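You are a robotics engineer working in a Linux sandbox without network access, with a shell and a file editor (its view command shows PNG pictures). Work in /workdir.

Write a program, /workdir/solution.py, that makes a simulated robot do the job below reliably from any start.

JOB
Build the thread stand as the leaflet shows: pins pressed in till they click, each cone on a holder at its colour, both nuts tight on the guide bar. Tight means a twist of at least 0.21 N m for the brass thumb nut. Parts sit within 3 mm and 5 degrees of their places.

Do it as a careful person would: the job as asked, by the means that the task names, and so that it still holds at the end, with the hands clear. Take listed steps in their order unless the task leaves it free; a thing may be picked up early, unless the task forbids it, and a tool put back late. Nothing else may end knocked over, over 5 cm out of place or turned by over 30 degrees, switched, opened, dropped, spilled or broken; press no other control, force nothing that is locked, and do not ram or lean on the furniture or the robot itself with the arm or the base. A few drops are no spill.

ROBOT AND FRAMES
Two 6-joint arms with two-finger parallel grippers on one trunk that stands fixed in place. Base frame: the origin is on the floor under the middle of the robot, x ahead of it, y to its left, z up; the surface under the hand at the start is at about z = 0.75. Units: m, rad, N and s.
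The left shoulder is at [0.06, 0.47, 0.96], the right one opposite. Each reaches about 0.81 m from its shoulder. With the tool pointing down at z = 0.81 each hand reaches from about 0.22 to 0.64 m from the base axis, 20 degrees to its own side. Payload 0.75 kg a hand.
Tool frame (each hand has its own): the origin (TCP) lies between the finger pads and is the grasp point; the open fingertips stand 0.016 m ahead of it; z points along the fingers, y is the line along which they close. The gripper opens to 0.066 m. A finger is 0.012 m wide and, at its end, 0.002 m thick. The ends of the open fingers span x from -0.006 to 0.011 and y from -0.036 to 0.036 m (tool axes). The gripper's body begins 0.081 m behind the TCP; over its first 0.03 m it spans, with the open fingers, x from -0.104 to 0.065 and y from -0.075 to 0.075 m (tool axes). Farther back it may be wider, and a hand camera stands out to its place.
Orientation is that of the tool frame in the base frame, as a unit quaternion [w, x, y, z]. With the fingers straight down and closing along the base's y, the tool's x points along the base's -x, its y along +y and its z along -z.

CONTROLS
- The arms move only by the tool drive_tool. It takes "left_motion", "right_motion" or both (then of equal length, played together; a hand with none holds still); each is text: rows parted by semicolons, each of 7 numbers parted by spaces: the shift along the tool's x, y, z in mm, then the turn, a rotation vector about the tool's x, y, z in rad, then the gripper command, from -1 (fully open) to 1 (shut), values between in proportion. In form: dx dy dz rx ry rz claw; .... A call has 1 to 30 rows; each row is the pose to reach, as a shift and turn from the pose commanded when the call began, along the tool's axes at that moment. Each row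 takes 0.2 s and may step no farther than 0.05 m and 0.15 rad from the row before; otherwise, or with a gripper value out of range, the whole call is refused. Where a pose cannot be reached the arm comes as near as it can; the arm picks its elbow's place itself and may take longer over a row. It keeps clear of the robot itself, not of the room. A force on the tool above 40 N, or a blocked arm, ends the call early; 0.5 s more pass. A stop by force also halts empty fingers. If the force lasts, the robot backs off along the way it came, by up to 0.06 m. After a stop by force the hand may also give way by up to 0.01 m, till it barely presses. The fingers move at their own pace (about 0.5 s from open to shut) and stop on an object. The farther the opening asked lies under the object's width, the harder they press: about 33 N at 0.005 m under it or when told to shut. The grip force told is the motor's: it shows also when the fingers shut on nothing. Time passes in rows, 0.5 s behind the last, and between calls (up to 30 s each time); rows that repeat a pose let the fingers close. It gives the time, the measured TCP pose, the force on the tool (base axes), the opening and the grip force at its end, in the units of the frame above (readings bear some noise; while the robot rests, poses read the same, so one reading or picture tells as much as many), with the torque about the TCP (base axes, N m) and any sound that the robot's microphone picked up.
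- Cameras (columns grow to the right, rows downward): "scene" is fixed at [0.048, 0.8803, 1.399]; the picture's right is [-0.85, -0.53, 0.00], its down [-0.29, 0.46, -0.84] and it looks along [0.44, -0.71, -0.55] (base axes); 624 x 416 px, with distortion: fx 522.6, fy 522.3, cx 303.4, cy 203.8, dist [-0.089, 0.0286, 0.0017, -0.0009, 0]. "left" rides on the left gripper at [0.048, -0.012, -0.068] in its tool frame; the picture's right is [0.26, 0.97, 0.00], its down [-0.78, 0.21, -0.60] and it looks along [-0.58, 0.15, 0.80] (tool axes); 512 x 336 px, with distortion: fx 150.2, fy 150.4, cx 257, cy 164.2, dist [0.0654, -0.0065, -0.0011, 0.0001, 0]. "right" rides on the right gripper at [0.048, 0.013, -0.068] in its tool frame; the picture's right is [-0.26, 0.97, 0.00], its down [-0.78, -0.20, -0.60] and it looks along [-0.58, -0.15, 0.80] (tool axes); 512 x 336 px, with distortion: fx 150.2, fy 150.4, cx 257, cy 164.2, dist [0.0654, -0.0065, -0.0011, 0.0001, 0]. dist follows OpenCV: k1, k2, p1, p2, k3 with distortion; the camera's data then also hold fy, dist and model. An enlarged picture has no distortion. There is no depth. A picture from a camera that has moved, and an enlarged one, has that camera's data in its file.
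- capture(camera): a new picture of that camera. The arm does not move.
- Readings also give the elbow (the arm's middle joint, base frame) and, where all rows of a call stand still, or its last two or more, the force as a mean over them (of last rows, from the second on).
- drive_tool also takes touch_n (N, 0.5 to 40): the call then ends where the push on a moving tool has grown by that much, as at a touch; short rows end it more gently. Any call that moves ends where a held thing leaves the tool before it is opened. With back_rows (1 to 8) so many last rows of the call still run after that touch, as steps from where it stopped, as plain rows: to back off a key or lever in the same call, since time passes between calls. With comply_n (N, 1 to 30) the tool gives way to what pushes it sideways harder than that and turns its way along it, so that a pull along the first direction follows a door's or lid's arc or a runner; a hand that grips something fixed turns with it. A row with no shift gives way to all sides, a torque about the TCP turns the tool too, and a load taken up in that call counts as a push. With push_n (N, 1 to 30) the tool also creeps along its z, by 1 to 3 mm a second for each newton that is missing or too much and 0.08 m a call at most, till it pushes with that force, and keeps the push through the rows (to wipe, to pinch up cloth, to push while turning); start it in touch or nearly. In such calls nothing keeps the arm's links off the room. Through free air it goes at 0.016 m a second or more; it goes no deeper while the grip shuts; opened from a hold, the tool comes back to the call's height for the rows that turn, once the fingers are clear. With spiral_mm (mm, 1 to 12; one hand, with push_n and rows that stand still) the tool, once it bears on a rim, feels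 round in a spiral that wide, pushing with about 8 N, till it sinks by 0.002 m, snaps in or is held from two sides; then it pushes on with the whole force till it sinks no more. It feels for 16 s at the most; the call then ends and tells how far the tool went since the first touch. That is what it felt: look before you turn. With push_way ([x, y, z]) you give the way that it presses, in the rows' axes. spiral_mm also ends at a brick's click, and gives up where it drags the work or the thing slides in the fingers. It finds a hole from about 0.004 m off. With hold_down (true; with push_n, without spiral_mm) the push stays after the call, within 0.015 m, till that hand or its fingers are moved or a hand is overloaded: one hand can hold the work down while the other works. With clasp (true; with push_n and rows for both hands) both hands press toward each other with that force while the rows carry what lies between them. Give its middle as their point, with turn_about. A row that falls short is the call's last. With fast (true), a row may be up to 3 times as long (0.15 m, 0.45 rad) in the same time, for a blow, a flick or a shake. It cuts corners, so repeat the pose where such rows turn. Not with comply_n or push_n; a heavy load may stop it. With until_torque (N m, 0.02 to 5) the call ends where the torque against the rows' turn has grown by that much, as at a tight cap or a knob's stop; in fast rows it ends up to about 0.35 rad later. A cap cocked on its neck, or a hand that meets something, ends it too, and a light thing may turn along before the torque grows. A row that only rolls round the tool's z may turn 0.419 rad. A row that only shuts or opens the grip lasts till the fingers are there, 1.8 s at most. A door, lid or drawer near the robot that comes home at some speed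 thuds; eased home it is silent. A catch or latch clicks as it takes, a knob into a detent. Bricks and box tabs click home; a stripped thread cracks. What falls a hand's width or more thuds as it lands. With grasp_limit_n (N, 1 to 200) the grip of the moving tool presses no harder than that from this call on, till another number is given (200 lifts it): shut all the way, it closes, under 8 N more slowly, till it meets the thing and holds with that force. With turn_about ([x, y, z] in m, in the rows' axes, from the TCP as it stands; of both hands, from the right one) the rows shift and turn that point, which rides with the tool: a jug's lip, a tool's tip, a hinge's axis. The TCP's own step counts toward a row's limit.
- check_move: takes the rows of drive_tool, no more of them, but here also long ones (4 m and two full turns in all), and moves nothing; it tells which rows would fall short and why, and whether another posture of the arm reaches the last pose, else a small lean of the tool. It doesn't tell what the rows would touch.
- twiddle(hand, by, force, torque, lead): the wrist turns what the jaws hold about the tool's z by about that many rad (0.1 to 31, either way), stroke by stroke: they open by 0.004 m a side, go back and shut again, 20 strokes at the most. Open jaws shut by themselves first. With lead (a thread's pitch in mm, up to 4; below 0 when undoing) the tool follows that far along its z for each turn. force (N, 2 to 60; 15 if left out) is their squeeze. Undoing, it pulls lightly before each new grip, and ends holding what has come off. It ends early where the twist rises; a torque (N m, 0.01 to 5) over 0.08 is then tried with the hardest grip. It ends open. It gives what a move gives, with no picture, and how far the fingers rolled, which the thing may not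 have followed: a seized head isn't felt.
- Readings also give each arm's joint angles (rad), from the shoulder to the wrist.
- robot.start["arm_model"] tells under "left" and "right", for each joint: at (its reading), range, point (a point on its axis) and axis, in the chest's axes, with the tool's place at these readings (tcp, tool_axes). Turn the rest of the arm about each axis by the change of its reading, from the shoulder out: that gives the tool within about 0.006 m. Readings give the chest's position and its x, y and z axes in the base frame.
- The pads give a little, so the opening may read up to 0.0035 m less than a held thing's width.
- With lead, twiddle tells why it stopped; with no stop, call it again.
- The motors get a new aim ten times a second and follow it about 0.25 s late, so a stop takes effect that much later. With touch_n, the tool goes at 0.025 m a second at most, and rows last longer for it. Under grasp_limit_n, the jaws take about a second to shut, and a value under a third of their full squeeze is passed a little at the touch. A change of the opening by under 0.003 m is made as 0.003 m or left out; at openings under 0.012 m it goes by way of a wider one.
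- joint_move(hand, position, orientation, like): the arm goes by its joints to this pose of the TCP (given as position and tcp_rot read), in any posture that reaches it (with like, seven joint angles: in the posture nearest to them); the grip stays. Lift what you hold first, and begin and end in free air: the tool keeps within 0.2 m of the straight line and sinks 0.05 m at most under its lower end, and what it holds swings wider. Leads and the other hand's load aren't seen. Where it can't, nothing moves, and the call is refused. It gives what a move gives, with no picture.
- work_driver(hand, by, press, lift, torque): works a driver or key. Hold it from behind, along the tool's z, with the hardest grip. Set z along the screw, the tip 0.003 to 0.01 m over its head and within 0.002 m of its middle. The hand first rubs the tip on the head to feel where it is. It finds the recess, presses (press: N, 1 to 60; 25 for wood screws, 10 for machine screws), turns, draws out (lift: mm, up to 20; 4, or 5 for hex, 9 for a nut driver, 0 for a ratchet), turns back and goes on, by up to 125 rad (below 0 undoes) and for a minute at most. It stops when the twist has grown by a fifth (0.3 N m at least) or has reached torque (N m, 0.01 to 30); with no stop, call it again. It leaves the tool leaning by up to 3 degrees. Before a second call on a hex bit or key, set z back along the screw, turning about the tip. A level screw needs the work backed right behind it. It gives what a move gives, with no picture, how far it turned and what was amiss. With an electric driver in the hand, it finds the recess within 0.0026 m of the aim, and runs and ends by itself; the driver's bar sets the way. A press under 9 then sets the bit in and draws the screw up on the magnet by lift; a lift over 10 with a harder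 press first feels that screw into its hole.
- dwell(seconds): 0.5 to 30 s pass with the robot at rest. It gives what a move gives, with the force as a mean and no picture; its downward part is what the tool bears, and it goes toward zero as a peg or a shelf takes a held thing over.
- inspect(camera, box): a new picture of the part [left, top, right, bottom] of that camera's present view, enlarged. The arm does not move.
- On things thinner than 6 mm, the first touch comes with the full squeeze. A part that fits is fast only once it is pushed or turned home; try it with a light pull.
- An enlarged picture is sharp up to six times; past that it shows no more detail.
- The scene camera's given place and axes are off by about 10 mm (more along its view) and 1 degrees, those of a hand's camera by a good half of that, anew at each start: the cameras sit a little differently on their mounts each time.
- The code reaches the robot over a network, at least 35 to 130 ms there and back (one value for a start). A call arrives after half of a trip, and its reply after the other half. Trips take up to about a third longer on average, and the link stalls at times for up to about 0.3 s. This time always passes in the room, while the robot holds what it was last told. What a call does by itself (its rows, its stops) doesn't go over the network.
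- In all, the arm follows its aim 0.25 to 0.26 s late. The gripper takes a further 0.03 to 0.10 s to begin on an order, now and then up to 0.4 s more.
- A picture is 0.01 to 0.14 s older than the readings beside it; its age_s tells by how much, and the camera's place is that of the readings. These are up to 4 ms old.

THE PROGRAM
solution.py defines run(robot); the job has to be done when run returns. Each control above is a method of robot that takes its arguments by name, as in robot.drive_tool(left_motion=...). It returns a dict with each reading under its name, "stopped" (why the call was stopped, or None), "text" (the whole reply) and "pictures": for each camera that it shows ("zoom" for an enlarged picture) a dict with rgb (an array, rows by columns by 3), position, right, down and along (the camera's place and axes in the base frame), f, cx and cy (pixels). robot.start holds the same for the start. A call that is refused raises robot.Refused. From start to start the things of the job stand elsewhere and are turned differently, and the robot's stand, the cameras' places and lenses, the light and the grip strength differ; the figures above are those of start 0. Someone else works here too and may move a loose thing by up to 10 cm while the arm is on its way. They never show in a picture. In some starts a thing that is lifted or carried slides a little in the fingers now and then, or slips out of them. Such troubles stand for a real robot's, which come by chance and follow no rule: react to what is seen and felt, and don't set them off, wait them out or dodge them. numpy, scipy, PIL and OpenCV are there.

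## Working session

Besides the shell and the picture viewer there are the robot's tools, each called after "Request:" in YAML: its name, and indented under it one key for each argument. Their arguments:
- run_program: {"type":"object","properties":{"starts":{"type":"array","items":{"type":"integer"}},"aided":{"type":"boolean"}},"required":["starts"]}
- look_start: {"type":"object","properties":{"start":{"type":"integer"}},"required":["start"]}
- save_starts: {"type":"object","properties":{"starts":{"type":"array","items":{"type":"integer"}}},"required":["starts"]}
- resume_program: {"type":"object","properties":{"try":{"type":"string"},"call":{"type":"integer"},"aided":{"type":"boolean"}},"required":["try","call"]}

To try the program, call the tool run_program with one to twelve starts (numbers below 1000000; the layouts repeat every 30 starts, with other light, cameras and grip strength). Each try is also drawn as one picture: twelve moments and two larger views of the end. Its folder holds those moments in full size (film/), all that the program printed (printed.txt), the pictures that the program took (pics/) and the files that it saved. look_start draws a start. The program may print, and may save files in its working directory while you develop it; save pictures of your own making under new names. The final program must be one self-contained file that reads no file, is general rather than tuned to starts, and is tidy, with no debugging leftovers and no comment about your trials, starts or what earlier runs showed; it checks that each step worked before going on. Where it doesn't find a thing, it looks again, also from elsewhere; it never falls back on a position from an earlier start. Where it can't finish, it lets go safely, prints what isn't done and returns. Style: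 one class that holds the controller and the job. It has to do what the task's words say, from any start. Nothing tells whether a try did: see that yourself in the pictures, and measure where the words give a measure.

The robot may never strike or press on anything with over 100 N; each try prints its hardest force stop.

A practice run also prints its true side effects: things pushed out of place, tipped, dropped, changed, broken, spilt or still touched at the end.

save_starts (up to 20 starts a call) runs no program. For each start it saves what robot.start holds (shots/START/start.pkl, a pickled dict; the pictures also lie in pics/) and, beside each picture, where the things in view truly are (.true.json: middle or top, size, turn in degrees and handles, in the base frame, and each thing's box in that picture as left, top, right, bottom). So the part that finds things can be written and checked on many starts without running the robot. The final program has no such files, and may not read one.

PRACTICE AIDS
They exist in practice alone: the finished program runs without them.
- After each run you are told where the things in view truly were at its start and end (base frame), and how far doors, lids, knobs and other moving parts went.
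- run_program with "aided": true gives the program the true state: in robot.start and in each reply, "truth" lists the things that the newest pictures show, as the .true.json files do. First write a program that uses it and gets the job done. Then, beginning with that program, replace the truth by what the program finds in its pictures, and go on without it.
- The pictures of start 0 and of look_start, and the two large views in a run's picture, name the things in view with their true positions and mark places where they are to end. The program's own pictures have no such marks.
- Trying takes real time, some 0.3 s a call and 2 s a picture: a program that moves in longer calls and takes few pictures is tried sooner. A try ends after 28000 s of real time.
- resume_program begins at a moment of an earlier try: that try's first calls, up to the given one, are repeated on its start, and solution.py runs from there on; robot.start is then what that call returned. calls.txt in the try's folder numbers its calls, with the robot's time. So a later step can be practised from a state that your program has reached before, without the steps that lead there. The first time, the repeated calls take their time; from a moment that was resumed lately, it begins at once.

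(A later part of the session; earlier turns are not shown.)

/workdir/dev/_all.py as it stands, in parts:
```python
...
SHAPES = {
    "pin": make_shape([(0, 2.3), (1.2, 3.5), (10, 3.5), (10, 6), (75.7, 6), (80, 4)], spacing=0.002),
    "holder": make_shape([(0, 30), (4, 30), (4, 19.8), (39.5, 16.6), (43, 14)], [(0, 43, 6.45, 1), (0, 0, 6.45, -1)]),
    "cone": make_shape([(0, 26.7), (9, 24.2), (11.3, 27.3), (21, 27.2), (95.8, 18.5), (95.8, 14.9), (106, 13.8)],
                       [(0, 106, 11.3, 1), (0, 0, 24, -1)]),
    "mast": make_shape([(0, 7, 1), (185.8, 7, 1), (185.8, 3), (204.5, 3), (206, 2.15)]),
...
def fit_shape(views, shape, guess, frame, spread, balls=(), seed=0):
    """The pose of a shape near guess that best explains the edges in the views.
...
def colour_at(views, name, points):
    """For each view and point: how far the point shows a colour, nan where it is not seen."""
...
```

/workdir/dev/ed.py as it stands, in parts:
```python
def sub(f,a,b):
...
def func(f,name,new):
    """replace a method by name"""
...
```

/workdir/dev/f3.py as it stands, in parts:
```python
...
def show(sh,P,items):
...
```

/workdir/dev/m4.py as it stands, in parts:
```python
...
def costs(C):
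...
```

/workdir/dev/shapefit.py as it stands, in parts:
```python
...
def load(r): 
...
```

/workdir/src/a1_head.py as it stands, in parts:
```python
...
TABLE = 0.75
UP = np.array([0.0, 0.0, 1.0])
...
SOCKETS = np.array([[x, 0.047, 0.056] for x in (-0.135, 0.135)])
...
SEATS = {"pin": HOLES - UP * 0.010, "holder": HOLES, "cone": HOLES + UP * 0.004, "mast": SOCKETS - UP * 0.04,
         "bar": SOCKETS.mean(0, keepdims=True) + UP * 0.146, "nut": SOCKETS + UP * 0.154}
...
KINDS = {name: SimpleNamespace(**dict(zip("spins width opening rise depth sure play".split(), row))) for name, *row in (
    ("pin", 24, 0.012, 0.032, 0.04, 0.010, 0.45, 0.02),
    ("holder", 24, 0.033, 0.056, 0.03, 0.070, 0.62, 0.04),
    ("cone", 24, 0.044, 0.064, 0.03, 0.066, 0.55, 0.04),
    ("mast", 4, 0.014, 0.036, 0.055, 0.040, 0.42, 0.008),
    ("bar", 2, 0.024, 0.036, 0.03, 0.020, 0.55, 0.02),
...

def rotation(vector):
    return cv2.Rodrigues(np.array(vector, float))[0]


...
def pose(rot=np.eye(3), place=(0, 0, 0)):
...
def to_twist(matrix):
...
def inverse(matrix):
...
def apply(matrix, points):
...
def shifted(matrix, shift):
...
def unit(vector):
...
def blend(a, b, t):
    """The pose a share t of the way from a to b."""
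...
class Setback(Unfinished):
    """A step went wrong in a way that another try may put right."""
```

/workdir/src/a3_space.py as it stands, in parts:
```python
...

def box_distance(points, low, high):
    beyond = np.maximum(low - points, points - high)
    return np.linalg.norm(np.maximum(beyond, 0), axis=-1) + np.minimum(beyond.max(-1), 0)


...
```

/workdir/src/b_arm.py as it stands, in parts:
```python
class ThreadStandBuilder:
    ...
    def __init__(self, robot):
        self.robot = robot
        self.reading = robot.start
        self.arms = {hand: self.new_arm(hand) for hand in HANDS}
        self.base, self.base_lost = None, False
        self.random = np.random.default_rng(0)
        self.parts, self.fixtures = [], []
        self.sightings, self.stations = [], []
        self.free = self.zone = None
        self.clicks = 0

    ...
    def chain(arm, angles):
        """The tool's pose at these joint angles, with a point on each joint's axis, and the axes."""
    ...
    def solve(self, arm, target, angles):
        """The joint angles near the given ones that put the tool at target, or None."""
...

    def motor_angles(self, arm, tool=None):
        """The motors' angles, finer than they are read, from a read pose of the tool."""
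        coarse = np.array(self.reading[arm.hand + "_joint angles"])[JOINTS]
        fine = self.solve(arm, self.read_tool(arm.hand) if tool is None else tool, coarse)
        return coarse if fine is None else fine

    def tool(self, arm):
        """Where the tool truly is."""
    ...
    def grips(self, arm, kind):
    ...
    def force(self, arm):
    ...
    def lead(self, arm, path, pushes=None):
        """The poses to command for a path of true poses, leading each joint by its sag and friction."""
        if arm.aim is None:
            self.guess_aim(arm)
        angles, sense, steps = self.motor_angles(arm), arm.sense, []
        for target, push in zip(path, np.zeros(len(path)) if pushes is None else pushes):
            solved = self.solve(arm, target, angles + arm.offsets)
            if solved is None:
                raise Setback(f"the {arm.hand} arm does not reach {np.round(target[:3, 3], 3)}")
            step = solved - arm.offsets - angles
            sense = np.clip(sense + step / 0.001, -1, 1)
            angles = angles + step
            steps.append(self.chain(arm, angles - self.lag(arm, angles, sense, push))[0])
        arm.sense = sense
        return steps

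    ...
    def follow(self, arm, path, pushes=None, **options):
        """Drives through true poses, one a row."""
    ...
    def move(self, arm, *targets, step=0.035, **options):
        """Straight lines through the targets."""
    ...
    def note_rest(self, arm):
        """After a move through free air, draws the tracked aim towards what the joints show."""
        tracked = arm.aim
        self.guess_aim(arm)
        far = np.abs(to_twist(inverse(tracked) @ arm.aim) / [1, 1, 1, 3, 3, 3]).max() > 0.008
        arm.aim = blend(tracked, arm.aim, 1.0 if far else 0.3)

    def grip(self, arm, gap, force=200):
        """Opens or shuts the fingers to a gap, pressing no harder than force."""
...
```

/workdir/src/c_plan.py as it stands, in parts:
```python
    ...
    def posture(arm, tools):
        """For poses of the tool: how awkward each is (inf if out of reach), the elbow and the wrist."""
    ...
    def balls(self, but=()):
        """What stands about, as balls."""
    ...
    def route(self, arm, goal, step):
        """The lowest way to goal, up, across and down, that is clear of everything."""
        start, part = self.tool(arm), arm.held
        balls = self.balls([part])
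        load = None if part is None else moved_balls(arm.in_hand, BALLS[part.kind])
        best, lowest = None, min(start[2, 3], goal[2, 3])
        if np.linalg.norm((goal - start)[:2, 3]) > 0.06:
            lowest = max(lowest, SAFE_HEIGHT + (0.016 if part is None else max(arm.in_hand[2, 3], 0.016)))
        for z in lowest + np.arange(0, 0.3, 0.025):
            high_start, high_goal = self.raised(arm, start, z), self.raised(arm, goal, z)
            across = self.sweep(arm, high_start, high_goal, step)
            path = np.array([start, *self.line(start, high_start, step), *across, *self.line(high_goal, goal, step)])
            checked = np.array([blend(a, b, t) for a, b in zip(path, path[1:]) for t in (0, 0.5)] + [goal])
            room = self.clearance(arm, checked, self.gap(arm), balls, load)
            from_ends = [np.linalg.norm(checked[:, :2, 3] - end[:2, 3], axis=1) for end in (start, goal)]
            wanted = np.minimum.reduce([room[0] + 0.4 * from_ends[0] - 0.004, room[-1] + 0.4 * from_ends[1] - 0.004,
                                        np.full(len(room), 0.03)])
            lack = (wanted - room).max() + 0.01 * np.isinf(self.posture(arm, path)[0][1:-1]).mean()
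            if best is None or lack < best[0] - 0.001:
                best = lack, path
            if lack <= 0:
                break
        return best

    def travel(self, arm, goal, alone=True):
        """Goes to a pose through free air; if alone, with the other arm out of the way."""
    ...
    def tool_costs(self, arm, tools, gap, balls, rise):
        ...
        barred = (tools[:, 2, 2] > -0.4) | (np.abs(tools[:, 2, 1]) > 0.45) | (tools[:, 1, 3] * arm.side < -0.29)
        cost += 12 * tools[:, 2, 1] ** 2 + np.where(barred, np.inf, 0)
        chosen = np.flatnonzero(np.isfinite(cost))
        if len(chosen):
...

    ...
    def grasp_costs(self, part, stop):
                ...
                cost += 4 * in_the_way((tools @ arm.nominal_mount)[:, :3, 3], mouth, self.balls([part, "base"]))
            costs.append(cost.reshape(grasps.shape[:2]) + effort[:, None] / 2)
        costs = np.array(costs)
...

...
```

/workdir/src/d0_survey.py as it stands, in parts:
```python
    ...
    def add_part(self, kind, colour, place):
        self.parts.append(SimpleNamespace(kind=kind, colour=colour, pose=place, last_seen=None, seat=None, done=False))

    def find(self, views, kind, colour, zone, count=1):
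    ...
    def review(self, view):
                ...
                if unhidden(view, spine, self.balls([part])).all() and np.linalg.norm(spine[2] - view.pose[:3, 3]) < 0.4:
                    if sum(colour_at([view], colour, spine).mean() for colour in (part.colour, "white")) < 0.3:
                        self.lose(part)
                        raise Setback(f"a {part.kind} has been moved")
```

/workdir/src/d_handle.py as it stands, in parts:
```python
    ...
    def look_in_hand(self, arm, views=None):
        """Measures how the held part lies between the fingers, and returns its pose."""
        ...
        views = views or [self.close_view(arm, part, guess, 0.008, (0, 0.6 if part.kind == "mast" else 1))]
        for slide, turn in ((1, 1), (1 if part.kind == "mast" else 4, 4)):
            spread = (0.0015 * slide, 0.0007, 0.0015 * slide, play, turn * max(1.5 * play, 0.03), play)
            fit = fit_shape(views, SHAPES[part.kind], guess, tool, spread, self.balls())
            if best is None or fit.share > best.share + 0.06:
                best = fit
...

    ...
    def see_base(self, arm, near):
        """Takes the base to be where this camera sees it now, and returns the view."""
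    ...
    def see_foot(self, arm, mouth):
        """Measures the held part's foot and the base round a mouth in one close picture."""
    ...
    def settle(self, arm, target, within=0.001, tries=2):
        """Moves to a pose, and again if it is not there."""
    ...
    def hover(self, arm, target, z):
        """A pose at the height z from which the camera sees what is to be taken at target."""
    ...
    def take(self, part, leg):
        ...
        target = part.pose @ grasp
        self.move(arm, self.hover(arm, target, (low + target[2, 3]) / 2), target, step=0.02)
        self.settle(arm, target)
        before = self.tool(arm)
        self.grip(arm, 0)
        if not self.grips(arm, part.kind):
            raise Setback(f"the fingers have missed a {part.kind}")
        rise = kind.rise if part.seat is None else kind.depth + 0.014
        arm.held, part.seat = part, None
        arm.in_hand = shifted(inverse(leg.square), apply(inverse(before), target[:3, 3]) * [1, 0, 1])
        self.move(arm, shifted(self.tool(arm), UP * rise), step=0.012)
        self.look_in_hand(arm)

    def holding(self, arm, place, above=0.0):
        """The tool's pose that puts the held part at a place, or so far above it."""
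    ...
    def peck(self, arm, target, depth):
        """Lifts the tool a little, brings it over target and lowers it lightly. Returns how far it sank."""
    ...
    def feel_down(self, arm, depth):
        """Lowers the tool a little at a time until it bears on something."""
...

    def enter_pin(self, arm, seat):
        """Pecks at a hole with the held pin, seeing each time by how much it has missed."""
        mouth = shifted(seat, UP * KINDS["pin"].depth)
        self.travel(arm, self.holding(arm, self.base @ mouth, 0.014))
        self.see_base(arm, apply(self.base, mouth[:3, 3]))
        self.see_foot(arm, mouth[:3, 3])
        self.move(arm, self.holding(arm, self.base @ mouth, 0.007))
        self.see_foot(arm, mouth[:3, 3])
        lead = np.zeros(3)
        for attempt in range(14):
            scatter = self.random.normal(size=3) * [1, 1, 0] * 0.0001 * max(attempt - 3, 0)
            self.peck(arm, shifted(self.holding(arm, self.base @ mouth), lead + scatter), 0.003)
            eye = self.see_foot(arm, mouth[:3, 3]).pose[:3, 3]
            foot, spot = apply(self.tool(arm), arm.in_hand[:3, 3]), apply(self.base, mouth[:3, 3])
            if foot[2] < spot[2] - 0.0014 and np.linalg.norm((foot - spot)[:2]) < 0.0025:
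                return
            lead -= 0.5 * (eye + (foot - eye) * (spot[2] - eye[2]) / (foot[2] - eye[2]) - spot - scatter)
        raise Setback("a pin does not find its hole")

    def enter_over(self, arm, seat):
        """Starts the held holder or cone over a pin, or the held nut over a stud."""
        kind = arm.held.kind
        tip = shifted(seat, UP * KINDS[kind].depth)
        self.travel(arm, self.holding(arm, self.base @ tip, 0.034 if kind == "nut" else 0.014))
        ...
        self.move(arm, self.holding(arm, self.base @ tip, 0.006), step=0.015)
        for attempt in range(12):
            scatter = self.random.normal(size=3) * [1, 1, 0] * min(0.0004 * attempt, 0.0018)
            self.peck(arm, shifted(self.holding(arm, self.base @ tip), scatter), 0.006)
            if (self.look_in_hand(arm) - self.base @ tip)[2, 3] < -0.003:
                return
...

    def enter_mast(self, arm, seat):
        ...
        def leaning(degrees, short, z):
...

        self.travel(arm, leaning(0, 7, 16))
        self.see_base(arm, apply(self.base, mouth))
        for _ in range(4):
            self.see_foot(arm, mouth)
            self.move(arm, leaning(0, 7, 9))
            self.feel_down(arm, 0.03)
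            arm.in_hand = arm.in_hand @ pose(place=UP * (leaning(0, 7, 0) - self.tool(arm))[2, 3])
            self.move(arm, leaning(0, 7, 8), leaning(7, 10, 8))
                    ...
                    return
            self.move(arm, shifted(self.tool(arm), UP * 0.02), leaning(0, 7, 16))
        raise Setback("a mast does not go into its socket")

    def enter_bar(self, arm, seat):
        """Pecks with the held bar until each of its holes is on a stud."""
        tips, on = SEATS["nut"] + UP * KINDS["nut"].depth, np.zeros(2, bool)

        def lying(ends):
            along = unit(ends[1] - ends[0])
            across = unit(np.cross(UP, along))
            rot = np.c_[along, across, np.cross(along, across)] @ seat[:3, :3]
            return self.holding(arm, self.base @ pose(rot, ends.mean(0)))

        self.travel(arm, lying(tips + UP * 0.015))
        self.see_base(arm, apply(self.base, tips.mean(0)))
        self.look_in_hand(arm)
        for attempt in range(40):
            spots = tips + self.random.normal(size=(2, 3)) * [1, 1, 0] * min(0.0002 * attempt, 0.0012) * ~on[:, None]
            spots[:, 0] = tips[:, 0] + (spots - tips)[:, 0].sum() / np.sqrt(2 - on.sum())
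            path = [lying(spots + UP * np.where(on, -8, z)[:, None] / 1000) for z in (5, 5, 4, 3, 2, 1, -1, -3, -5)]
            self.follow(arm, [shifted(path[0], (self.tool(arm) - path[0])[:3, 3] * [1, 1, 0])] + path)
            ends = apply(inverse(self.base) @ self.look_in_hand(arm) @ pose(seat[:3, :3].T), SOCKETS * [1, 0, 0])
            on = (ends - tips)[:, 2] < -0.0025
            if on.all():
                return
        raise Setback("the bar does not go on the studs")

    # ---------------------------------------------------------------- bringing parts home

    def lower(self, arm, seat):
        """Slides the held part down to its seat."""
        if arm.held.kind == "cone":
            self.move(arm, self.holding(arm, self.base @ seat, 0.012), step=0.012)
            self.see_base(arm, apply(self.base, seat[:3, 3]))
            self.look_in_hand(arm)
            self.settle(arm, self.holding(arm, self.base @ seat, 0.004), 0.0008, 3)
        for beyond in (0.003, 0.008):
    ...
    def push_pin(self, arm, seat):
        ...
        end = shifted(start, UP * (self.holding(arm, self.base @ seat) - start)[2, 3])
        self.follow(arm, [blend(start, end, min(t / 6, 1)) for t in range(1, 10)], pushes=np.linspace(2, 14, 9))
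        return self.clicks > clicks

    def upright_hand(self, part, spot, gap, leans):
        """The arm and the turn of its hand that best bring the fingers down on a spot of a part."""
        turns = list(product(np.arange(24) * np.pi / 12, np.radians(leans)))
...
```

```bash
cd /workdir && cat src/a2_shapes.py; cat mk.sh dev/full.py dev/t_common.py dev/t_run.py dev/ed.py; cat sumlog.sh
```

```text
# -------------------------------------------------------------------- shapes of the parts

def make_shape(profile, rings=(), spacing=0.004):
    """A solid from its sections (z, half width, squareness[, half length]) in mm, foot first.

    rings are circles (x, z, radius, facing up or down) on its flat faces.
    """
    table = np.array([(*row, row[1])[:4] if len(row) > 2 else (*row, 0, row[1]) for row in profile], float)
    z, half_y, square, half_x = (table * [0.001, 0.001, 1, 0.001]).T
    angle = np.arange(32) * np.pi / 16
    circle = np.c_[np.cos(angle), np.sin(angle)]
    outline = np.where(square[:, None, None] > 0, circle / np.abs(circle).max(1)[:, None], circle)
    grid = np.dstack([outline * np.c_[half_x, half_y][:, None], np.tile(z[:, None], 32)])
    ahead = np.roll(grid, -1, 1)
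    faces = unit(np.cross(ahead[:-1] - grid[1:], ahead[1:] - grid[:-1]))
    capped = np.concatenate([np.tile(-UP, (1, 32, 1)), faces, np.tile(UP, (1, 32, 1))])
    segments = np.vstack([np.dstack([grid, ahead, capped[:-1], capped[1:]]).reshape(-1, 12),
                          np.dstack([grid[:-1], grid[1:], np.roll(faces, 1, 1), faces]).reshape(-1, 12)])
    edges = []
    for a, b, one, other in segments.reshape(-1, 4, 3):
        count = int(np.ceil(np.linalg.norm(b - a) / spacing))
        if count and one @ other < 0.9999:
            edge = line_edge(a, b, count, 0.5 / count)
            edges.append(np.c_[edge, np.tile(np.r_[one, other, np.linalg.norm(b - a) / count], (count, 1))])
    for x, height, radius, facing in rings:
        edge = ring_edge(np.array([x, 0, height]) / 1000, radius / 1000, 24)
        edges.append(np.c_[edge, np.tile(np.r_[facing * UP, -facing * UP * 1e-3, radius / 3800], (24, 1))])
    return SimpleNamespace(z=z + 1e-7 * np.arange(len(z)), half_x=half_x, half_y=half_y, square=square,
                           height=z[-1], edges=np.vstack(edges), grid=grid)


def inside(shape, points, skin):
    """Whether points, in the shape's frame, lie deeper in it than skin."""
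    x, y, z = np.moveaxis(points, -1, 0)
    deep = np.ones(z.shape, bool)
    for level in (z - skin, z + skin):
        u = np.abs(x) / np.maximum(np.interp(level, shape.z, shape.half_x, 0, 0) - skin, 1e-9)
        v = np.abs(y) / np.maximum(np.interp(level, shape.z, shape.half_y, 0, 0) - skin, 1e-9)
        deep &= np.where(np.interp(level, shape.z, shape.square) > 0.5, np.maximum(u, v), np.hypot(u, v)) < 1
    return deep


def visible_edges(shape, place, eye):
    """The outlines and sharp edges of a shape at a place as seen from eye, and the length of each."""
    edges = shape.edges
    sight = unit(apply(inverse(place), eye) - edges[:, :3])
    one, other = (sight * edges[:, 6:9]).sum(1) > 0, (sight * edges[:, 9:12]).sum(1) > 0
    sharp = (edges[:, 6:9] * edges[:, 9:12]).sum(1) < 0.78
    painted = np.linalg.norm(edges[:, 9:12], axis=1) < 0.5
    keep = np.where(painted, one, (one != other) | (sharp & one))
    edges, sight = edges[keep], sight[keep]
    steps = np.geomspace(0.0006, 0.12, 30)
    clear = ~inside(shape, edges[:, None, :3] + sight[:, None] * steps[:, None], 0.0002).any(1)
    return moved_edge(place, edges[clear, :6]), edges[clear, 12]


SHAPES = {
    "pin": make_shape([(0, 2.3), (1.2, 3.5), (10, 3.5), (10, 6), (75.7, 6), (80, 4)], spacing=0.002),
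    "holder": make_shape([(0, 30), (4, 30), (4, 19.8), (39.5, 16.6), (43, 14)], [(0, 43, 6.45, 1), (0, 0, 6.45, -1)]),
    "cone": make_shape([(0, 26.7), (9, 24.2), (11.3, 27.3), (21, 27.2), (95.8, 18.5), (95.8, 14.9), (106, 13.8)],
                       [(0, 106, 11.3, 1), (0, 0, 24, -1)]),
    "mast": make_shape([(0, 7, 1), (185.8, 7, 1), (185.8, 3), (204.5, 3), (206, 2.15)]),
    "bar": make_shape([(0, 12, 1, 150), (8, 12, 1, 150)],
                      [(x, 8, 4, 1) for x in (-135, 135)] + [(x, 8, 7, 1) for x in (-99, -33, 33, 99)], 0.008),
    "stud": make_shape([(-12, 3), (-1.5, 3), (0, 2.15)], spacing=0.001),
    "nut": make_shape([(0, 8), (5.2, 8), (7.6, 13.7), (16.4, 13.7), (17.5, 12.7)],
                      [(0, 17.5, 3.3, 1), (0, 0, 3.3, -1)], 0.002),
}


# -------------------------------------------------------------------- fitting shapes to pictures

def finger_mask(view):
    """The pixels that the gripper's own fingers cover."""
    mask = np.zeros(view.rgb.shape[:2], np.uint8)
    outline = np.array(FINGER) / 1000
    for side in (-1, 1):
        points = apply(view.tool, (outline + [0, view.gap / 2, 0]) * [1, side, 1])
        hull = cv2.convexHull(np.clip(project(view, points), -5000, 5000).astype(np.int32))
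        cv2.fillConvexPoly(mask, hull, 1)
    return mask


def edge_distances(view):
    """For each of 8 directions, how many pixels it is to the nearest edge that runs that way."""
    if not hasattr(view, "distances"):
        smooth = cv2.GaussianBlur(view.rgb, (0, 0), 1.1)
        gx, gy = (cv2.Sobel(smooth, cv2.CV_32F, k, 1 - k) for k in (1, 0))
        xx, yy, xy = ((a * b).sum(2) for a, b in ((gx, gx), (gy, gy), (gx, gy)))
        angle, size = 0.5 * np.arctan2(2 * xy, xx - yy), 4 * np.sqrt(xx + yy)
        floor = max(np.percentile(size, 25), 6)
        edges = cv2.Canny((size * np.cos(angle)).astype(np.int16), (size * np.sin(angle)).astype(np.int16),
                          2.5 * floor, 5 * floor, L2gradient=True) > 0
        view.noise = floor / 32
        view.distances = np.array([
            cv2.distanceTransform((~(edges & (np.cos(2 * angle - k * np.pi / 4) > 0.77))).astype(np.uint8),
                                  cv2.DIST_L2, 3) for k in range(8)])
    return view.distances


def unhidden(view, points, balls):
    """Which points a view shows, past the fingers and the balls."""
    eye, pixels = view.pose[:3, 3], project(view, points)
    if not hasattr(view, "fingers"):
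        view.fingers = finger_mask(view)
    keep = in_picture(view, pixels) & (apply(inverse(view.pose), points)[:, 2] > 0.02)
    keep[keep] = view.fingers[tuple(pixels[keep, ::-1].astype(int).T)] == 0
    if len(balls):
        keep &= ~in_the_way(eye, points, balls)
    return keep


def usable_edges(view, shape, place, balls):
    """The edges of a shape that a view can show, with their weights."""
    edge, length = visible_edges(shape, place, view.pose[:3, 3])
    keep = unhidden(view, edge[:, :3], balls)
    edge, length = edge[keep], length[keep]
    ends = [project(view, edge[:, :3] + t * edge[:, 3:] * length[:, None]) for t in (0, 1)]
    return edge, np.minimum(np.linalg.norm(ends[1] - ends[0], axis=1) / 5, 1)


def fit_base(view, guess, frame, spread, reaches, balls=()):
    """The pose of the base near guess that fits a view, and the edge points that were found."""
    light, spread, x = view.rgb.min(2), np.array(spread, float), np.zeros(6)

    def placed(x):
        return frame @ from_twist(x * spread) @ inverse(frame) @ guess

    for reach in reaches:
        edge = BASE_EDGES[unhidden(view, apply(placed(x), BASE_EDGES[:, :3]), balls)]
        if len(edge) < 4:
            return SimpleNamespace(pose=guess, count=0, tried=0, share=0.0)
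        pixels, normals = edge_pixels(view, moved_edge(placed(x), edge))
        found, strength = find_steps(light, pixels, normals, reach)
        miss, step = ((found - pixels) * normals).sum(1), np.zeros(6)
        slope = np.stack([((project(view, apply(placed(x + d), edge[:, :3])) - pixels) * normals).sum(1) / 0.01
                          for d in 0.01 * np.eye(6)], 1)
        for width in reach * np.geomspace(1, 0.25, 7):
            trust = (strength > 6) / (1 + ((miss - slope @ step) / width) ** 2) ** 2
            step = np.linalg.solve(slope.T @ (slope * trust[:, None]) + np.eye(6), slope.T @ (trust * miss) - x)
        x = x + step
    good = (strength > 6) & (np.abs(miss - slope @ step) < 0.5 * reach)
    return SimpleNamespace(pose=placed(x), count=good.sum(), tried=len(good), share=good.mean(),
                           points=edge[good, :3], pixels=found[good], normals=normals[good])


def fit_shape(views, shape, guess, frame, spread, balls=(), seed=0):
    """The pose of a shape near guess that best explains the edges in the views.

    spread tells how far it may lie off, along and about the axes of frame. The result holds the
    pose, the share of the shape's edges that were found there, and how many these are.
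    """
    random, spread = np.random.default_rng(seed), np.array(spread, float)

    def placed(x):
        return frame @ from_twist(x * spread) @ inverse(frame) @ guess

    def linearised(x):
        rows = []
        for view in views:
            edge, weight = usable_edges(view, shape, placed(x), balls)
            pixels, normals = edge_pixels(view, edge)
            local = apply(inverse(placed(x)), edge[:, :3])
            slopes = [(project(view, apply(placed(x + d), local)) - pixels) / 0.01 for d in 0.01 * np.eye(6)]
            if len(edge):
                rows.append((view, pixels, normals, np.stack(slopes, -1), weight))
        return rows

    x, cloud = np.zeros(6), random.normal(size=(2400, 6)) * 1.2
    for shrink in 0.6 ** np.arange(7):
        rows, cost, total = linearised(x), np.zeros(len(cloud)), 1e-9
        for view, pixels, normals, slopes, weight in rows:
            maps = edge_distances(view)
            way = np.round(np.arctan2(normals[:, 1], normals[:, 0]) * 8 / np.pi).astype(int) % 8
            alike = np.maximum(normals @ normals.T, -normals @ normals.T) > 0.85
            weight = weight / (alike @ weight + 1) ** 0.6
            pick = np.argsort(random.random(len(weight)) / (weight + 1e-9))[:130]
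            weight, way = weight * weight.sum() / (weight[pick].sum() + 1e-9), way[pick]
            moved = (pixels[pick, :, None] + slopes[pick] @ (cloud - x).T + 0.5).astype(int)
            distance = maps[way[:, None], np.clip(moved[:, 1], 0, maps.shape[1] - 1),
                            np.clip(moved[:, 0], 0, maps.shape[2] - 1)]
            limit = np.clip(0.5 * shrink * np.sqrt((slopes ** 2).sum(2).mean()), 2.5, 14)
            cost += weight[pick] @ np.minimum(distance / limit, 1)
            total += weight[pick].sum()
        best = cloud[np.argsort(cost / total + 0.004 * (cloud ** 2).sum(1))[:40]]
        x = best[0]
        cloud = np.vstack([best, best[random.integers(0, 40, 900)] + 0.3 * shrink * random.normal(size=(900, 6))
                           + 0.3 * (best[random.integers(0, 40, 900)] - best[random.integers(0, 40, 900)])])

    share, count, doubt = 0.0, 0.0, np.eye(6)
    for reach in (3, 2, 2):
        rows = linearised(x)
        if not rows:
            break
        miss, slope, weight, strong = [], [], [], []
        for view, pixels, normals, slopes, weights in rows:
            found, strength = find_steps(view.rgb, pixels, normals, reach)
            miss.append(((found - pixels) * normals).sum(1))
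            slope.append((slopes * normals[:, :, None]).sum(1))
            weight.append(weights)
            strong.append(strength > 2.5 * view.noise)
        miss, slope, weight, strong = (np.concatenate(rows) for rows in (miss, slope, weight, strong))
        step = np.zeros(6)
        for _ in range(5):
            trust = weight * strong / (1 + ((miss - slope @ step) / (0.35 * reach)) ** 2) ** 2
            doubt = np.linalg.inv(slope.T @ (slope * trust[:, None]) + np.eye(6))
            step = doubt @ (slope.T @ (trust * miss) - x)
        x = x + step
        count = (weight * strong * (np.abs(miss - slope @ step) < 1.2)).sum()
        share = count / (weight.sum() + 1e-9)
    return SimpleNamespace(pose=placed(x), share=share, count=count, strain=np.linalg.norm(x * (spread > 0)),
                           doubt=np.sqrt(np.diag(doubt)) * spread)
#!/bin/bash
# usage: mk.sh dev/eN.py ["python settings"]
cd /workdir; (cat $(ls src/*.py | grep -v '/z') dev/t_common.py; echo "$2"; cat $1 dev/t_run.py) > solution.py; python3 -m py_compile solution.py; python3 -m pyflakes solution.py 2>/dev/null | head
def main(s,R,Lf):
    if not s.parts: s.survey()
    if not any(p.seat is not None for p in s.parts): s.place_base()
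    for kind, seats in SEATS.items():
        side = 1 if kind in ("holder", "cone") else -1
        for index in np.argsort(side * apply(s.base, seats)[:, 1]):
            if not any(p.done and p.kind==kind and p.seat==index for p in s.parts): s.fill(kind, index)
        if kind==globals().get('STOP'): break
    for arm in s.arms.values(): s.park(arm)
    # ---- dev only
    def log(self,*a):
        print(f"{self.reading['time']:.0f} c{self.ncalls}",*a,file=LOG,flush=True)
    def state(self,arm,msg='',ref=None):
        t=self.tool(arm); L=self.reading; h=arm.hand
        if ref is None: s=f'{_r(t[:3,3]*1000)}'
        else: s=f'err {_r((t[:3,3]-ref[:3,3])*1000)} {_r(np.degrees(rotvec(t[:3,:3]@ref[:3,:3].T)))}'
        self.log(msg,s,'F',_r(self.force(arm),0),'gap',L[h+'_finger_gap'])
    def keep(self,v,tag='',**kw):
        n=self.nkept=getattr(self,'nkept',0)+1
        import pickle,os; os.makedirs('k',exist_ok=True)
        def cp(v):
            d={k:x for k,x in v.__dict__.items() if k not in('distances','fingers','rgb','colours','picture','arm')}
            return SimpleNamespace(**d,hand=v.arm.hand if hasattr(v,'arm') else 'scene',jpg=cv2.imencode('.jpg',v.rgb.astype(np.uint8),[1,97,cv2.IMWRITE_JPEG_SAMPLING_FACTOR,cv2.IMWRITE_JPEG_SAMPLING_FACTOR_444])[1])
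        V=v if isinstance(v,list) else [v]
        pickle.dump(dict(views=[cp(u) for u in V],tag=tag,**kw),open(f'k/{n}.pkl','wb')); return n
    def scene(self,P,half=52,tag='scene'):
        st=self.robot.start['pictures']['scene']
        v=SimpleNamespace(f=st['f'],fy=st['fy'],cx=st['cx'],cy=st['cy'],dist=st['dist'],pose=self.read_camera(st))
        u=project(v,np.array(P)); u=np.clip(u,[half,half*.66],[624-half,416-half*.66])
        p=self.robot.inspect(camera='scene',box=[int(x) for x in (u[0]-half,u[1]-half*.66,u[0]+half,u[1]+half*.66)])['pictures']['zoom']
        return self.keep(SimpleNamespace(rgb=p['rgb'].astype(np.float32),f=p['f'],fy=p['f'],cx=p['cx'],cy=p['cy'],dist=np.zeros(5),pose=self.read_camera(p)),tag)
    def checkpoint(self):
        import pickle,os; os.makedirs('cp',exist_ok=True)
        d={k:v for k,v in self.__dict__.items() if k not in('robot','reading')}
        d['sightings']=[(SimpleNamespace(**{k:x for k,x in v.__dict__.items() if k not in('distances','fingers','rgb','colours','picture')}),f,i) for v,f,i in self.sightings]
        pickle.dump(d,open(f'cp/{self.ncalls}.pkl','wb'))
        print(self.ncalls,self.reading['time'],*self.reading['left_position'],*self.reading['right_position'],file=open('cp/index','a'),flush=True)
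    def of(self,kind): return [p for p in self.parts if p.kind==kind]

def _r(a,n=1): return '['+' '.join(f'{x:.{n}f}' for x in np.ravel(a))+']'
def _P(P): return 'None' if P is None else f'{_r(P[:3,3]*1000)} ax {_r(np.degrees(P[:2,2]))} yaw {np.degrees(heading(P)):.0f}'
_fit=fit_shape; _fitb=fit_base; S=None; LOG=None
def fit_shape(views,shape,guess,frame,spread,balls=(),**kw):
    f=_fit(views,shape,guess,frame,spread,balls,**kw); kind=[k for k in SHAPES if SHAPES[k] is shape][0]
    if views and sys._getframe(1).f_code.co_name!='find':
        n=S.keep(list(views),kind,fit=(kind,guess,frame,spread,np.array(balls,np.float32),f))
        S.log(f'      #{n} {kind}',_P(f.pose),f'sh {f.share:.2f} n {f.count:.0f} st {f.strain:.1f} mv',_r((f.pose[:3,3]-guess[:3,3])*1000))
    return f
def fit_base(view,guess,frame,spread,reaches,balls=()):
    f=_fitb(view,guess,frame,spread,reaches,balls); n=S.keep(view,'base',base=(guess,frame,spread,reaches,np.array(balls,np.float32),f))
    S.log(f'      #{n} base n {f.count} sh {f.share:.2f} mv',_r(to_twist(inverse(frame)@f.pose@inverse(guess)@frame)*[1000,1000,1000,57,57,57])); return f
def _wrap(name,before=None,after=None):
    old=getattr(ThreadStandBuilder,name)
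    def new(self,*a,**k):
        if before: before(self,*a,**k)
        r=old(self,*a,**k)
        if after: after(self,r,*a,**k)
        return r
    setattr(ThreadStandBuilder,name,new)
def _say(s,*a): s.log(*a); print(f"{s.reading['time']:.0f} c{s.ncalls}",*a)
_wrap('move',after=lambda s,r,arm,*T,**k: s.state(arm,'    move',T[-1]))
_wrap('travel',after=lambda s,r,arm,T,*a,**k: s.state(arm,f'    travel {arm.hand} {_r(T[:3,3],3)} {_r(np.degrees(tool_angles(T)),0)}',T))
_wrap('grip',after=lambda s,r,arm,*T,**k: s.state(arm,'    grip'))
_wrap('peck',after=lambda s,r,arm,T,d: s.state(arm,f'   peck {r*1000:.1f}',T))
_wrap('advance',before=lambda s,k,i: (s.checkpoint(),s.log('ADVANCE',k,i)))
_wrap('place_base',before=lambda s: (s.checkpoint(),[s.log(' part',p.kind,p.colour,_P(p.pose)) for p in s.parts],s.log('base',_P(s.base))),after=lambda s,r: s.log('BASE',_P(s.base)))
_wrap('best_station',after=lambda s,r: s.log('STATION',_P(r[0]),r[1] and [_r(np.degrees(tool_angles(s.base@h)),0) for h in r[1]]))
_wrap('plan_leg',after=lambda s,r,p,g: s.log(' LEG',p.kind,_P(p.pose),r and f'cost {r.cost:.1f} {r.arm.hand} grasp {r.grasp[2,3]*1000:.0f} {_r(np.degrees(tool_angles(p.pose@r.grasp)),0)} to {r.seat} {_P(r.pose)}'))
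_wrap('sits_well',after=lambda s,r,arm,p,seat: s.log('  SITS',p.kind,r,_P(inverse(s.base@seat)@p.pose)))
_wrap('push_pin',after=lambda s,r,arm,seat: s.state(arm,f'  PUSH {r}',s.holding(arm,s.base@seat)))
_wrap('find',after=lambda s,r,v,kind,col,*a: s.log('  FIND',kind,col,[_P(p) for p in r]))
_wrap('calibrate',after=lambda s,r: s.log('   calib',_P(s.base)))
_wrap('call',after=lambda s,r,c,**k: (lambda e: e and s.log('   reply',c,e))([l for l in r['text'].split('\n') if not l.startswith(('left_','right_','chest','time')) and 'joints allow' not in l]))
_wrap('twist_tight',after=lambda s,r,arm: s.log('  TIGHT',r,s.reading[arm.hand+'_moment'][2],f'{s.wound(arm):.2f}'))
_wrap('lose',before=lambda s,p,*a: s.log('  LOSE',p.kind,p.colour,p.seat,_P(p.pose)))
_wrap('feel_down',after=lambda s,r,arm,d: s.state(arm,'  FELT'))
def _init(self,*a):
    Exception.__init__(self,*a); _say(S,'!!',type(self).__name__,*a)
Unfinished.__init__=_init
class _Counter:
    def __init__(s,robot,start): s._r=robot; s.start=start; s.Refused=robot.Refused
    def __getattr__(s,name):
        f=getattr(s._r,name)
        def g(**k): S.ncalls+=1; return f(**k)
        return g
import sys
def run(robot):
    global S,LOG
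    import time,traceback,pickle; t0=time.time(); np.set_printoptions(suppress=True,linewidth=200); LOG=open('log.txt','w')
    now=start=robot.start
    global RESUME
    if now['time']>0.5:
        import glob
        for f in sorted(glob.glob('/workdir/runs/*/cp/index')):
            for l in open(f):
                c,t,*p=map(float,l.split())
                if abs(t-now['time'])<0.3 and np.abs(np.r_[now['left_position'],now['right_position']]-p).max()<0.003: RESUME=(f.split('/')[3],int(c))
        print('resume',RESUME)
    if 'RESUME' in globals(): start=pickle.load(open(f'/workdir/runs/{RESUME[0]}/start.pkl','rb'))
    pickle.dump(start,open('start.pkl','wb'))
    S=s=ThreadStandBuilder(_Counter(robot,start)); s.ncalls=0
    if 'RESUME' in globals():
        s.__dict__.update(pickle.load(open(f'/workdir/runs/{RESUME[0]}/cp/{RESUME[1]}.pkl','rb'))); s.reading=now; s.nbad=0
        if 'left_position' not in now: s.reading=start; s.call('dwell',seconds=0.5)
    try: main(s,s.arms['right'],s.arms['left'])
    except Exception as e: print(repr(e) if isinstance(e,(Unfinished,KeyError)) else traceback.format_exc()[-600:]); s.log(traceback.format_exc())
    s.checkpoint(); print('done',[int(sum(p.done for p in s.of(k))) for k in SEATS],'wall',int(time.time()-t0),'cpu',int(time.process_time()),'sim',s.reading['time'])
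def sub(f,a,b):
    f='/workdir/src/'+f; s=open(f).read(); assert s.count(a)==1,(f,a,s.count(a)); open(f,'w').write(s.replace(a,b))
def func(f,name,new):
    """replace a method by name"""
    import re
    f='/workdir/src/'+f; s=open(f).read(); m=re.search(r'^( *)def '+name+r'\(.*?(?=^\1(?:def |@|# ---)|^\S|\Z)',s,re.S|re.M); assert m,name
    old=m.group(0); tail=old[len(old.rstrip('\n')):]
    open(f,'w').write(s[:m.start()]+new.strip('\n')+tail+s[m.end():])
#!/bin/bash
grep -h '!!\|LEG\|SITS\|STATION\|BASE\|LOSE\|FIND\|TIGHT\|reply' runs/$1/log.txt | grep -v snap | sed 's/ ax \[-\?0.0 -\?0.0\]//g; s/\.[0-9]\([] ]\)/\1/g' | cut -c1-170
```

```bash
cd /workdir && grep -n 'PUSH' runs/044_start58/log.txt | cut -c1-150; L=$(grep -n 'PUSH False err \[.* 7\.8\]' runs/044_start58/log.txt | head -1 | cut -d: -f1); sed -n "$((L-14)),$((L))p" runs/044_start58/log.txt | cut -c1-150; python3 - <<'E'
import pickle
s=pickle.load(open('runs/044_start58/start.pkl','rb'))
print(s['arm_model']['left']['range'], s['arm_model']['right']['range'])
E
```

```text
118:183 c82   PUSH False err [0.2 0.7 2.7] [0.9 -0.8 -0.4] F [0 -0 12] gap 0.0104
153:220 c112   PUSH False err [3.2 3.7 7.8] [0.1 -0.2 0.2] F [1 4 16] gap 0.0104
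202:289 c153   PUSH False err [0.5 2.5 4.0] [0.9 -0.4 -0.4] F [-2 -1 15] gap 0.0106
235:346 c185   PUSH False err [0.6 0.0 1.7] [0.8 -0.6 -1.0] F [-1 -1 14] gap 0.0106
206 c102       #32 pin [356.3 -339.3 803.1] ax [-0.1 -0.1] yaw -90 sh 0.96 n 57 st 0.7 mv [-0.2 -0.4 -0.9]
211 c103     travel right [0.249 -0.034 0.845] [74 10 -0] err [1.0 -0.6 -1.9] [-0.1 -0.2 -0.1] F [1 1 2] gap 0.0104
211 c104       #33 base n 69 sh 1.00 mv [0.4 0.1 -0.4 -0.1 -0.0 0.6]
211 c105       #34 pin [249.8 -35.6 776.7] ax [-0.2 -0.1] yaw -106 sh 0.97 n 59 st 0.7 mv [0.1 0.3 -1.0]
211 c105       #35 base n 19 sh 0.90 mv [-0.2 0.3 0.0 -0.0 -0.0 -0.2]
212 c106     move err [1.7 1.5 -1.1] [0.0 -0.0 -0.2] F [-2 -5 1] gap 0.0104
212 c107       #36 pin [250.9 -33.0 771.7] ax [-0.3 -0.2] yaw -106 sh 0.93 n 57 st 0.5 mv [0.5 0.3 0.2]
212 c107       #37 base n 17 sh 1.00 mv [0.1 0.1 0.0 0.0 0.0 -0.1]
215 c108    peck 0.7 err [-1.1 -0.3 -0.7] [0.1 0.2 0.0] F [-2 -6 8] gap 0.0104
215 c109       #38 pin [247.2 -35.6 764.6] ax [0.3 0.7] yaw -106 sh 0.84 n 52 st 0.5 mv [-0.3 -0.6 -0.3]
215 c109       #39 base n 5 sh 0.56 mv [0.3 -0.1 0.0 -0.0 -0.0 -0.0]
218 c110    peck 1.2 err [1.2 -0.4 -1.2] [0.2 -0.1 0.2] F [-1 0 8] gap 0.0104
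218 c111       #40 pin [250.3 -36.5 764.1] ax [0.3 1.4] yaw -106 sh 0.85 n 55 st 0.9 mv [-0.6 -2.1 -0.3]
218 c111       #41 base n 8 sh 0.80 mv [-0.1 -0.2 0.0 -0.0 -0.0 -0.1]
220 c112   PUSH False err [3.2 3.7 7.8] [0.1 -0.2 0.2] F [1 4 16] gap 0.0104
[[-3.05433, 3.05433], [-1.81514, 1.22173], [0.0, 0.0], [0.03491, 3.10669], [-3.05433, 3.05433], [-1.8326, 2.19911], [-3.05433, 3.05433]] [[-3.05433, 3.05433], [-1.81514, 1.22173], [0.0, 0.0], [0.03491, 3.10669], [-3.05433, 3.05433], [-1.8326, 2.19911], [-3.05433, 3.05433]]
```

```bash
cd /workdir && cp -r src old/src_0330 && cd dev && cat > p1.py <<'E'
from ed import *
# 1 aim wind-up
sub('b_arm.py','''        """After a move through free air, draws the tracked aim towards what the joints show."""
''','''        """After a move through free air, draws the tracked aim towards what the joints show."""
        if self.force(arm)[2] > 7:
            return
''')
# 2 joint limits
sub('b_arm.py','''    def motor_angles(self''','''    def nearest(self, arm, target, angles):
        """The motors' angles near the given ones that bring the tool as near to target as their ranges let them."""
        low, high = np.maximum(arm.limits[:, 0] + 0.06, [-4, -4, 0.45, -4, -4, -4]), arm.limits[:, 1] - 0.06
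        solved = self.solve(arm, target, angles + arm.offsets)
        if solved is not None and ((solved - arm.offsets > low) & (solved - arm.offsets < high)).all():
            return solved - arm.offsets

        def misses(x):
            return to_twist(inverse(target) @ self.chain(arm, x + arm.offsets)[0]) * [1, 1, 1, 0.03, 0.03, 0.03]

        fit = least_squares(misses, np.clip(angles, low, high), bounds=(low, high))
        if np.linalg.norm(fit.fun) > 0.02:
            raise Setback(f"the {arm.hand} arm does not reach {np.round(target[:3, 3], 3)}")
        return fit.x

    def motor_angles(self''')
sub('b_arm.py','''            solved = self.solve(arm, target, angles + arm.offsets)
            if solved is None:
                raise Setback(f"the {arm.hand} arm does not reach {np.round(target[:3, 3], 3)}")
            step = solved - arm.offsets - angles
''','''            step = self.nearest(arm, target, angles) - angles
''')
sub('c_plan.py','''        for z in lowest + np.arange(0, 0.3, 0.025):
''','''        for z in np.arange(lowest, max(lowest + 0.03, 1.16), 0.025):
''')
sub('c_plan.py','''            lack = (wanted - room).max() + 0.01 * np.isinf(self.posture(arm, path)[0][1:-1]).mean()
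            if best is None or lack < best[0] - 0.001:
                best = lack, path
            if lack <= 0:
                break
        return best
''','''            lack = max((wanted - room).max(), 0)
            cost = lack + 0.04 * np.isinf(self.posture(arm, path)[0][1:-1]).mean() + 0.04 * (z - lowest)
            if best is None or cost < best[0]:
                best = cost, lack, path
            if lack == 0:
                break
        return best[1:]
''')
# 6 fingertips and the table
sub('a3_space.py','''def box_distance(''','''def tips_height(tools, gap):
    """How high above the table the lower of the fingertips stands, at each pose of the tool."""
    up = tools[..., 2, :]
    return up[..., 3] + 0.016 * up[..., 2] - 0.007 * np.abs(up[..., 0]) - (gap / 2 + 0.003) * np.abs(up[..., 1]) - TABLE


def box_distance(''')
sub('c_plan.py','''        cost += 12 * tools[:, 2, 1] ** 2 + np.where(barred, np.inf, 0)
''','''        cost += 12 * tools[:, 2, 1] ** 2 + np.where(barred | (tips_height(tools, gap) < -0.0035), np.inf, 0)
''')
sub('c_plan.py','''            costs.append(cost.reshape(''','''            for tool in part.failed_holds:
                cost += 4 * (np.abs(tools - tool).max((1, 2)) < 0.25)
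            costs.append(cost.reshape(''')
sub('d0_survey.py','''        self.parts.append(SimpleNamespace(kind=kind, colour=colour, pose=place, last_seen=None, seat=None, done=False))
''','''        self.parts.append(SimpleNamespace(kind=kind, colour=colour, pose=place, last_seen=None, seat=None, done=False,
                                          failed_holds=[]))
''')
sub('d_handle.py','''        self.move(arm, self.hover(arm, target, (low + target[2, 3]) / 2), target, step=0.02)
        self.settle(arm, target)
        before = self.tool(arm)
        self.grip(arm, 0)
        if not self.grips(arm, part.kind):
            raise Setback(f"the fingers have missed a {part.kind}")
''','''        goal = shifted(target, UP * max(0.001 - tips_height(target, kind.opening), 0))
        part.failed_holds.append(target)
        self.move(arm, self.hover(arm, goal, (low + goal[2, 3]) / 2), goal, step=0.02)
        self.settle(arm, goal)
        before = self.tool(arm)
        self.grip(arm, 0)
        if not self.grips(arm, part.kind):
            raise Setback(f"the fingers have missed a {part.kind}")
''')
sub('d_handle.py','''        self.move(arm, shifted(self.tool(arm), UP * rise), step=0.012)
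        self.look_in_hand(arm)
''','''        self.move(arm, shifted(self.tool(arm), UP * rise), step=0.012)
        part.failed_holds.pop()
        self.look_in_hand(arm)
''')
# 7 review
sub('d0_survey.py','''                    if sum(colour_at([view], colour, spine).mean() for colour in (part.colour, "white")) < 0.3:
''','''                    if colour_at([view], "cloth", spine).mean() > 0.7:
''')
# 4 mast
sub('d_handle.py','''        for slide, turn in ((1, 1), (1 if part.kind == "mast" else 4, 4)):
            spread = (0.0015 * slide, 0.0007, 0.0015 * slide, play, turn * max(1.5 * play, 0.03), play)
            fit = fit_shape(views, SHAPES[part.kind], guess, tool, spread, self.balls())
''','''        frame = tool @ pose(rotation([0, np.arctan2(arm.in_hand[0, 2], arm.in_hand[2, 2]), 0]))
        for slide, turn in ((0.0015, 1), (0.006, 4)):
            across, along = (0.0015, 0) if part.kind == "mast" else (slide, slide)
            spread = (across, 0.0007, along, play, turn * max(1.5 * play, 0.03), play)
            fit = fit_shape(views, SHAPES[part.kind], guess, frame, spread, self.balls())
''')
sub('d_handle.py','''        self.travel(arm, leaning(0, 7, 16))
        self.see_base(arm, apply(self.base, mouth))
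        for _ in range(4):
            self.see_foot(arm, mouth)
            self.move(arm, leaning(0, 7, 9))
            self.feel_down(arm, 0.03)
''','''        self.travel(arm, leaning(0, 7, 36))
        self.see_base(arm, apply(self.base, mouth))
        for _ in range(4):
            self.see_foot(arm, mouth)
            self.move(arm, leaning(0, 7, 30))
            self.feel_down(arm, 0.06)
''')
sub('d_handle.py','''            self.move(arm, shifted(self.tool(arm), UP * 0.02), leaning(0, 7, 16))
''','''            self.move(arm, shifted(self.tool(arm), UP * 0.02), leaning(0, 7, 36))
''')
# 5 pin
func('d_handle.py','enter_pin','''
    def enter_pin(self, arm, seat):
        """Pecks at a hole with the held pin, seeing each time by how much it has missed."""
        mouth = shifted(seat, UP * KINDS["pin"].depth)
        self.travel(arm, self.holding(arm, self.base @ mouth, 0.024))
        self.see_base(arm, apply(self.base, mouth[:3, 3]))
        self.see_foot(arm, mouth[:3, 3])
        self.move(arm, self.holding(arm, self.base @ mouth, 0.007))
        self.see_foot(arm, mouth[:3, 3])
        lead = np.zeros(3)
        for attempt in range(14):
            scatter = 0.0003 * SPIRAL[max(attempt - 3, 0)]
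            self.peck(arm, shifted(self.holding(arm, self.base @ mouth), lead + scatter), 0.003)
            eye = self.see_foot(arm, mouth[:3, 3]).pose[:3, 3]
            foot, spot = apply(self.tool(arm), arm.in_hand[:3, 3]), apply(self.base, mouth[:3, 3])
            if foot[2] < spot[2] - 0.0014 and np.linalg.norm((foot - spot)[:2]) < 0.0025:
                deep = shifted(self.tool(arm), UP * (spot[2] - 0.007 - foot[2]))
                self.follow(arm, [blend(self.tool(arm), deep, t) for t in (0.35, 0.7, 1)])
                if (self.tool(arm) - deep)[2, 3] < 0.0042:
                    return
            lead -= 0.5 * (eye + (foot - eye) * (spot[2] - eye[2]) / (foot[2] - eye[2]) - spot - scatter)
        raise Setback("a pin does not find its hole")
''')
sub('d_handle.py','''pushes=np.linspace(2, 14, 9))
        return self.clicks > clicks
''','''pushes=np.linspace(2, 14, 9))
        if self.clicks == clicks and (self.tool(arm) - end)[2, 3] > 0.0065:
            raise Setback("a pin stands beside its hole")
        return self.clicks > clicks
''')
sub('d_handle.py','''            scatter = self.random.normal(size=3) * [1, 1, 0] * min(0.0004 * attempt, 0.0018)
            self.peck(arm, shifted(self.holding(arm, self.base @ tip), scatter), 0.006)
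''','''            self.peck(arm, shifted(self.holding(arm, self.base @ tip), 0.0009 * SPIRAL[attempt]), 0.006)
''')
sub('d_handle.py','''        for attempt in range(12):
            self.peck(arm, shifted(self.holding(arm, self.base @ tip)''','''        for attempt in range(14):
            self.peck(arm, shifted(self.holding(arm, self.base @ tip)''')
sub('a1_head.py','''

def rotation(vector):''','''
# Level offsets that cover a widening disc evenly, for seeking a hole.
SPIRAL = np.array([[np.cos(2.4 * k), np.sin(2.4 * k), 0] for k in range(24)]) * np.sqrt(np.arange(24))[:, None]


def rotation(vector):''')
sub('b_arm.py','''        self.random = np.random.default_rng(0)
''','') if 0 else None
sub('a1_head.py','''        self.random = np.random.default_rng(0)
''','') if 'self.random' in open('/workdir/src/a1_head.py').read() else sub('b_arm.py','''        self.random = np.random.default_rng(0)
''','')
# 3 bar
func('d_handle.py','enter_bar','''
    def enter_bar(self, arm, seat):
        """Pecks with the held bar until both its holes are on the studs.

        The bar pivots between the pads, so the tool sinks by half a stud's length with each end that goes on.
        """
        tips, length = SEATS["nut"] + UP * KINDS["nut"].depth, KINDS["bar"].depth
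        self.travel(arm, self.holding(arm, self.base @ seat, length + 0.02))
        self.look_in_hand(arm)
        hold, on, offsets = inverse(arm.in_hand), np.zeros(2, bool), np.zeros((2, 3))

        def resting_on(ends):
            along = unit(ends[1] - ends[0])
            return self.base @ pose(np.c_[along, np.cross(UP, along), UP] @ seat[:3, :3], ends.mean(0)) @ hold

        for count in range(2):
            for offset in 0.0013 * SPIRAL[:20]:
                offsets[~on] = offset * [0, 1, 0] * [[1], [-1]][:2 - count] if count else offset * [[1, 1, 0], [1, -1, 0]]
                level = resting_on(tips + offsets)
                if self.peck(arm, shifted(level, -UP * on.sum() * length / 2), 0.006) > 0.003:
                    self.feel_down(arm, length + 0.012)
                sunk = (level - self.tool(arm))[2, 3] / length
                if sunk > 0.75:
                    self.look_in_hand(arm)
                    return
                if sunk > 0.3 and not on.any():
                    ends = apply(inverse(self.base) @ self.look_in_hand(arm) @ pose(seat[:3, :3].T), SOCKETS * [1, 0, 0])
                    on[ends[:, 2].argmin()] = True
                    break
            if not on.any():
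                break
        raise Setback("the bar does not go on the studs")
''')
E
python3 p1.py; grep -n "random" ../src/*.py | head -20
```

```text
../src/a2_shapes.py:155:    random, spread = np.random.default_rng(seed), np.array(spread, float)
../src/a2_shapes.py:171:    x, cloud = np.zeros(6), random.normal(size=(2400, 6)) * 1.2
../src/a2_shapes.py:179:            pick = np.argsort(random.random(len(weight)) / (weight + 1e-9))[:130]
../src/a2_shapes.py:189:        cloud = np.vstack([best, best[random.integers(0, 40, 900)] + 0.3 * shrink * random.normal(size=(900, 6))
../src/a2_shapes.py:190:                           + 0.3 * (best[random.integers(0, 40, 900)] - best[random.integers(0, 40, 900)])])
```

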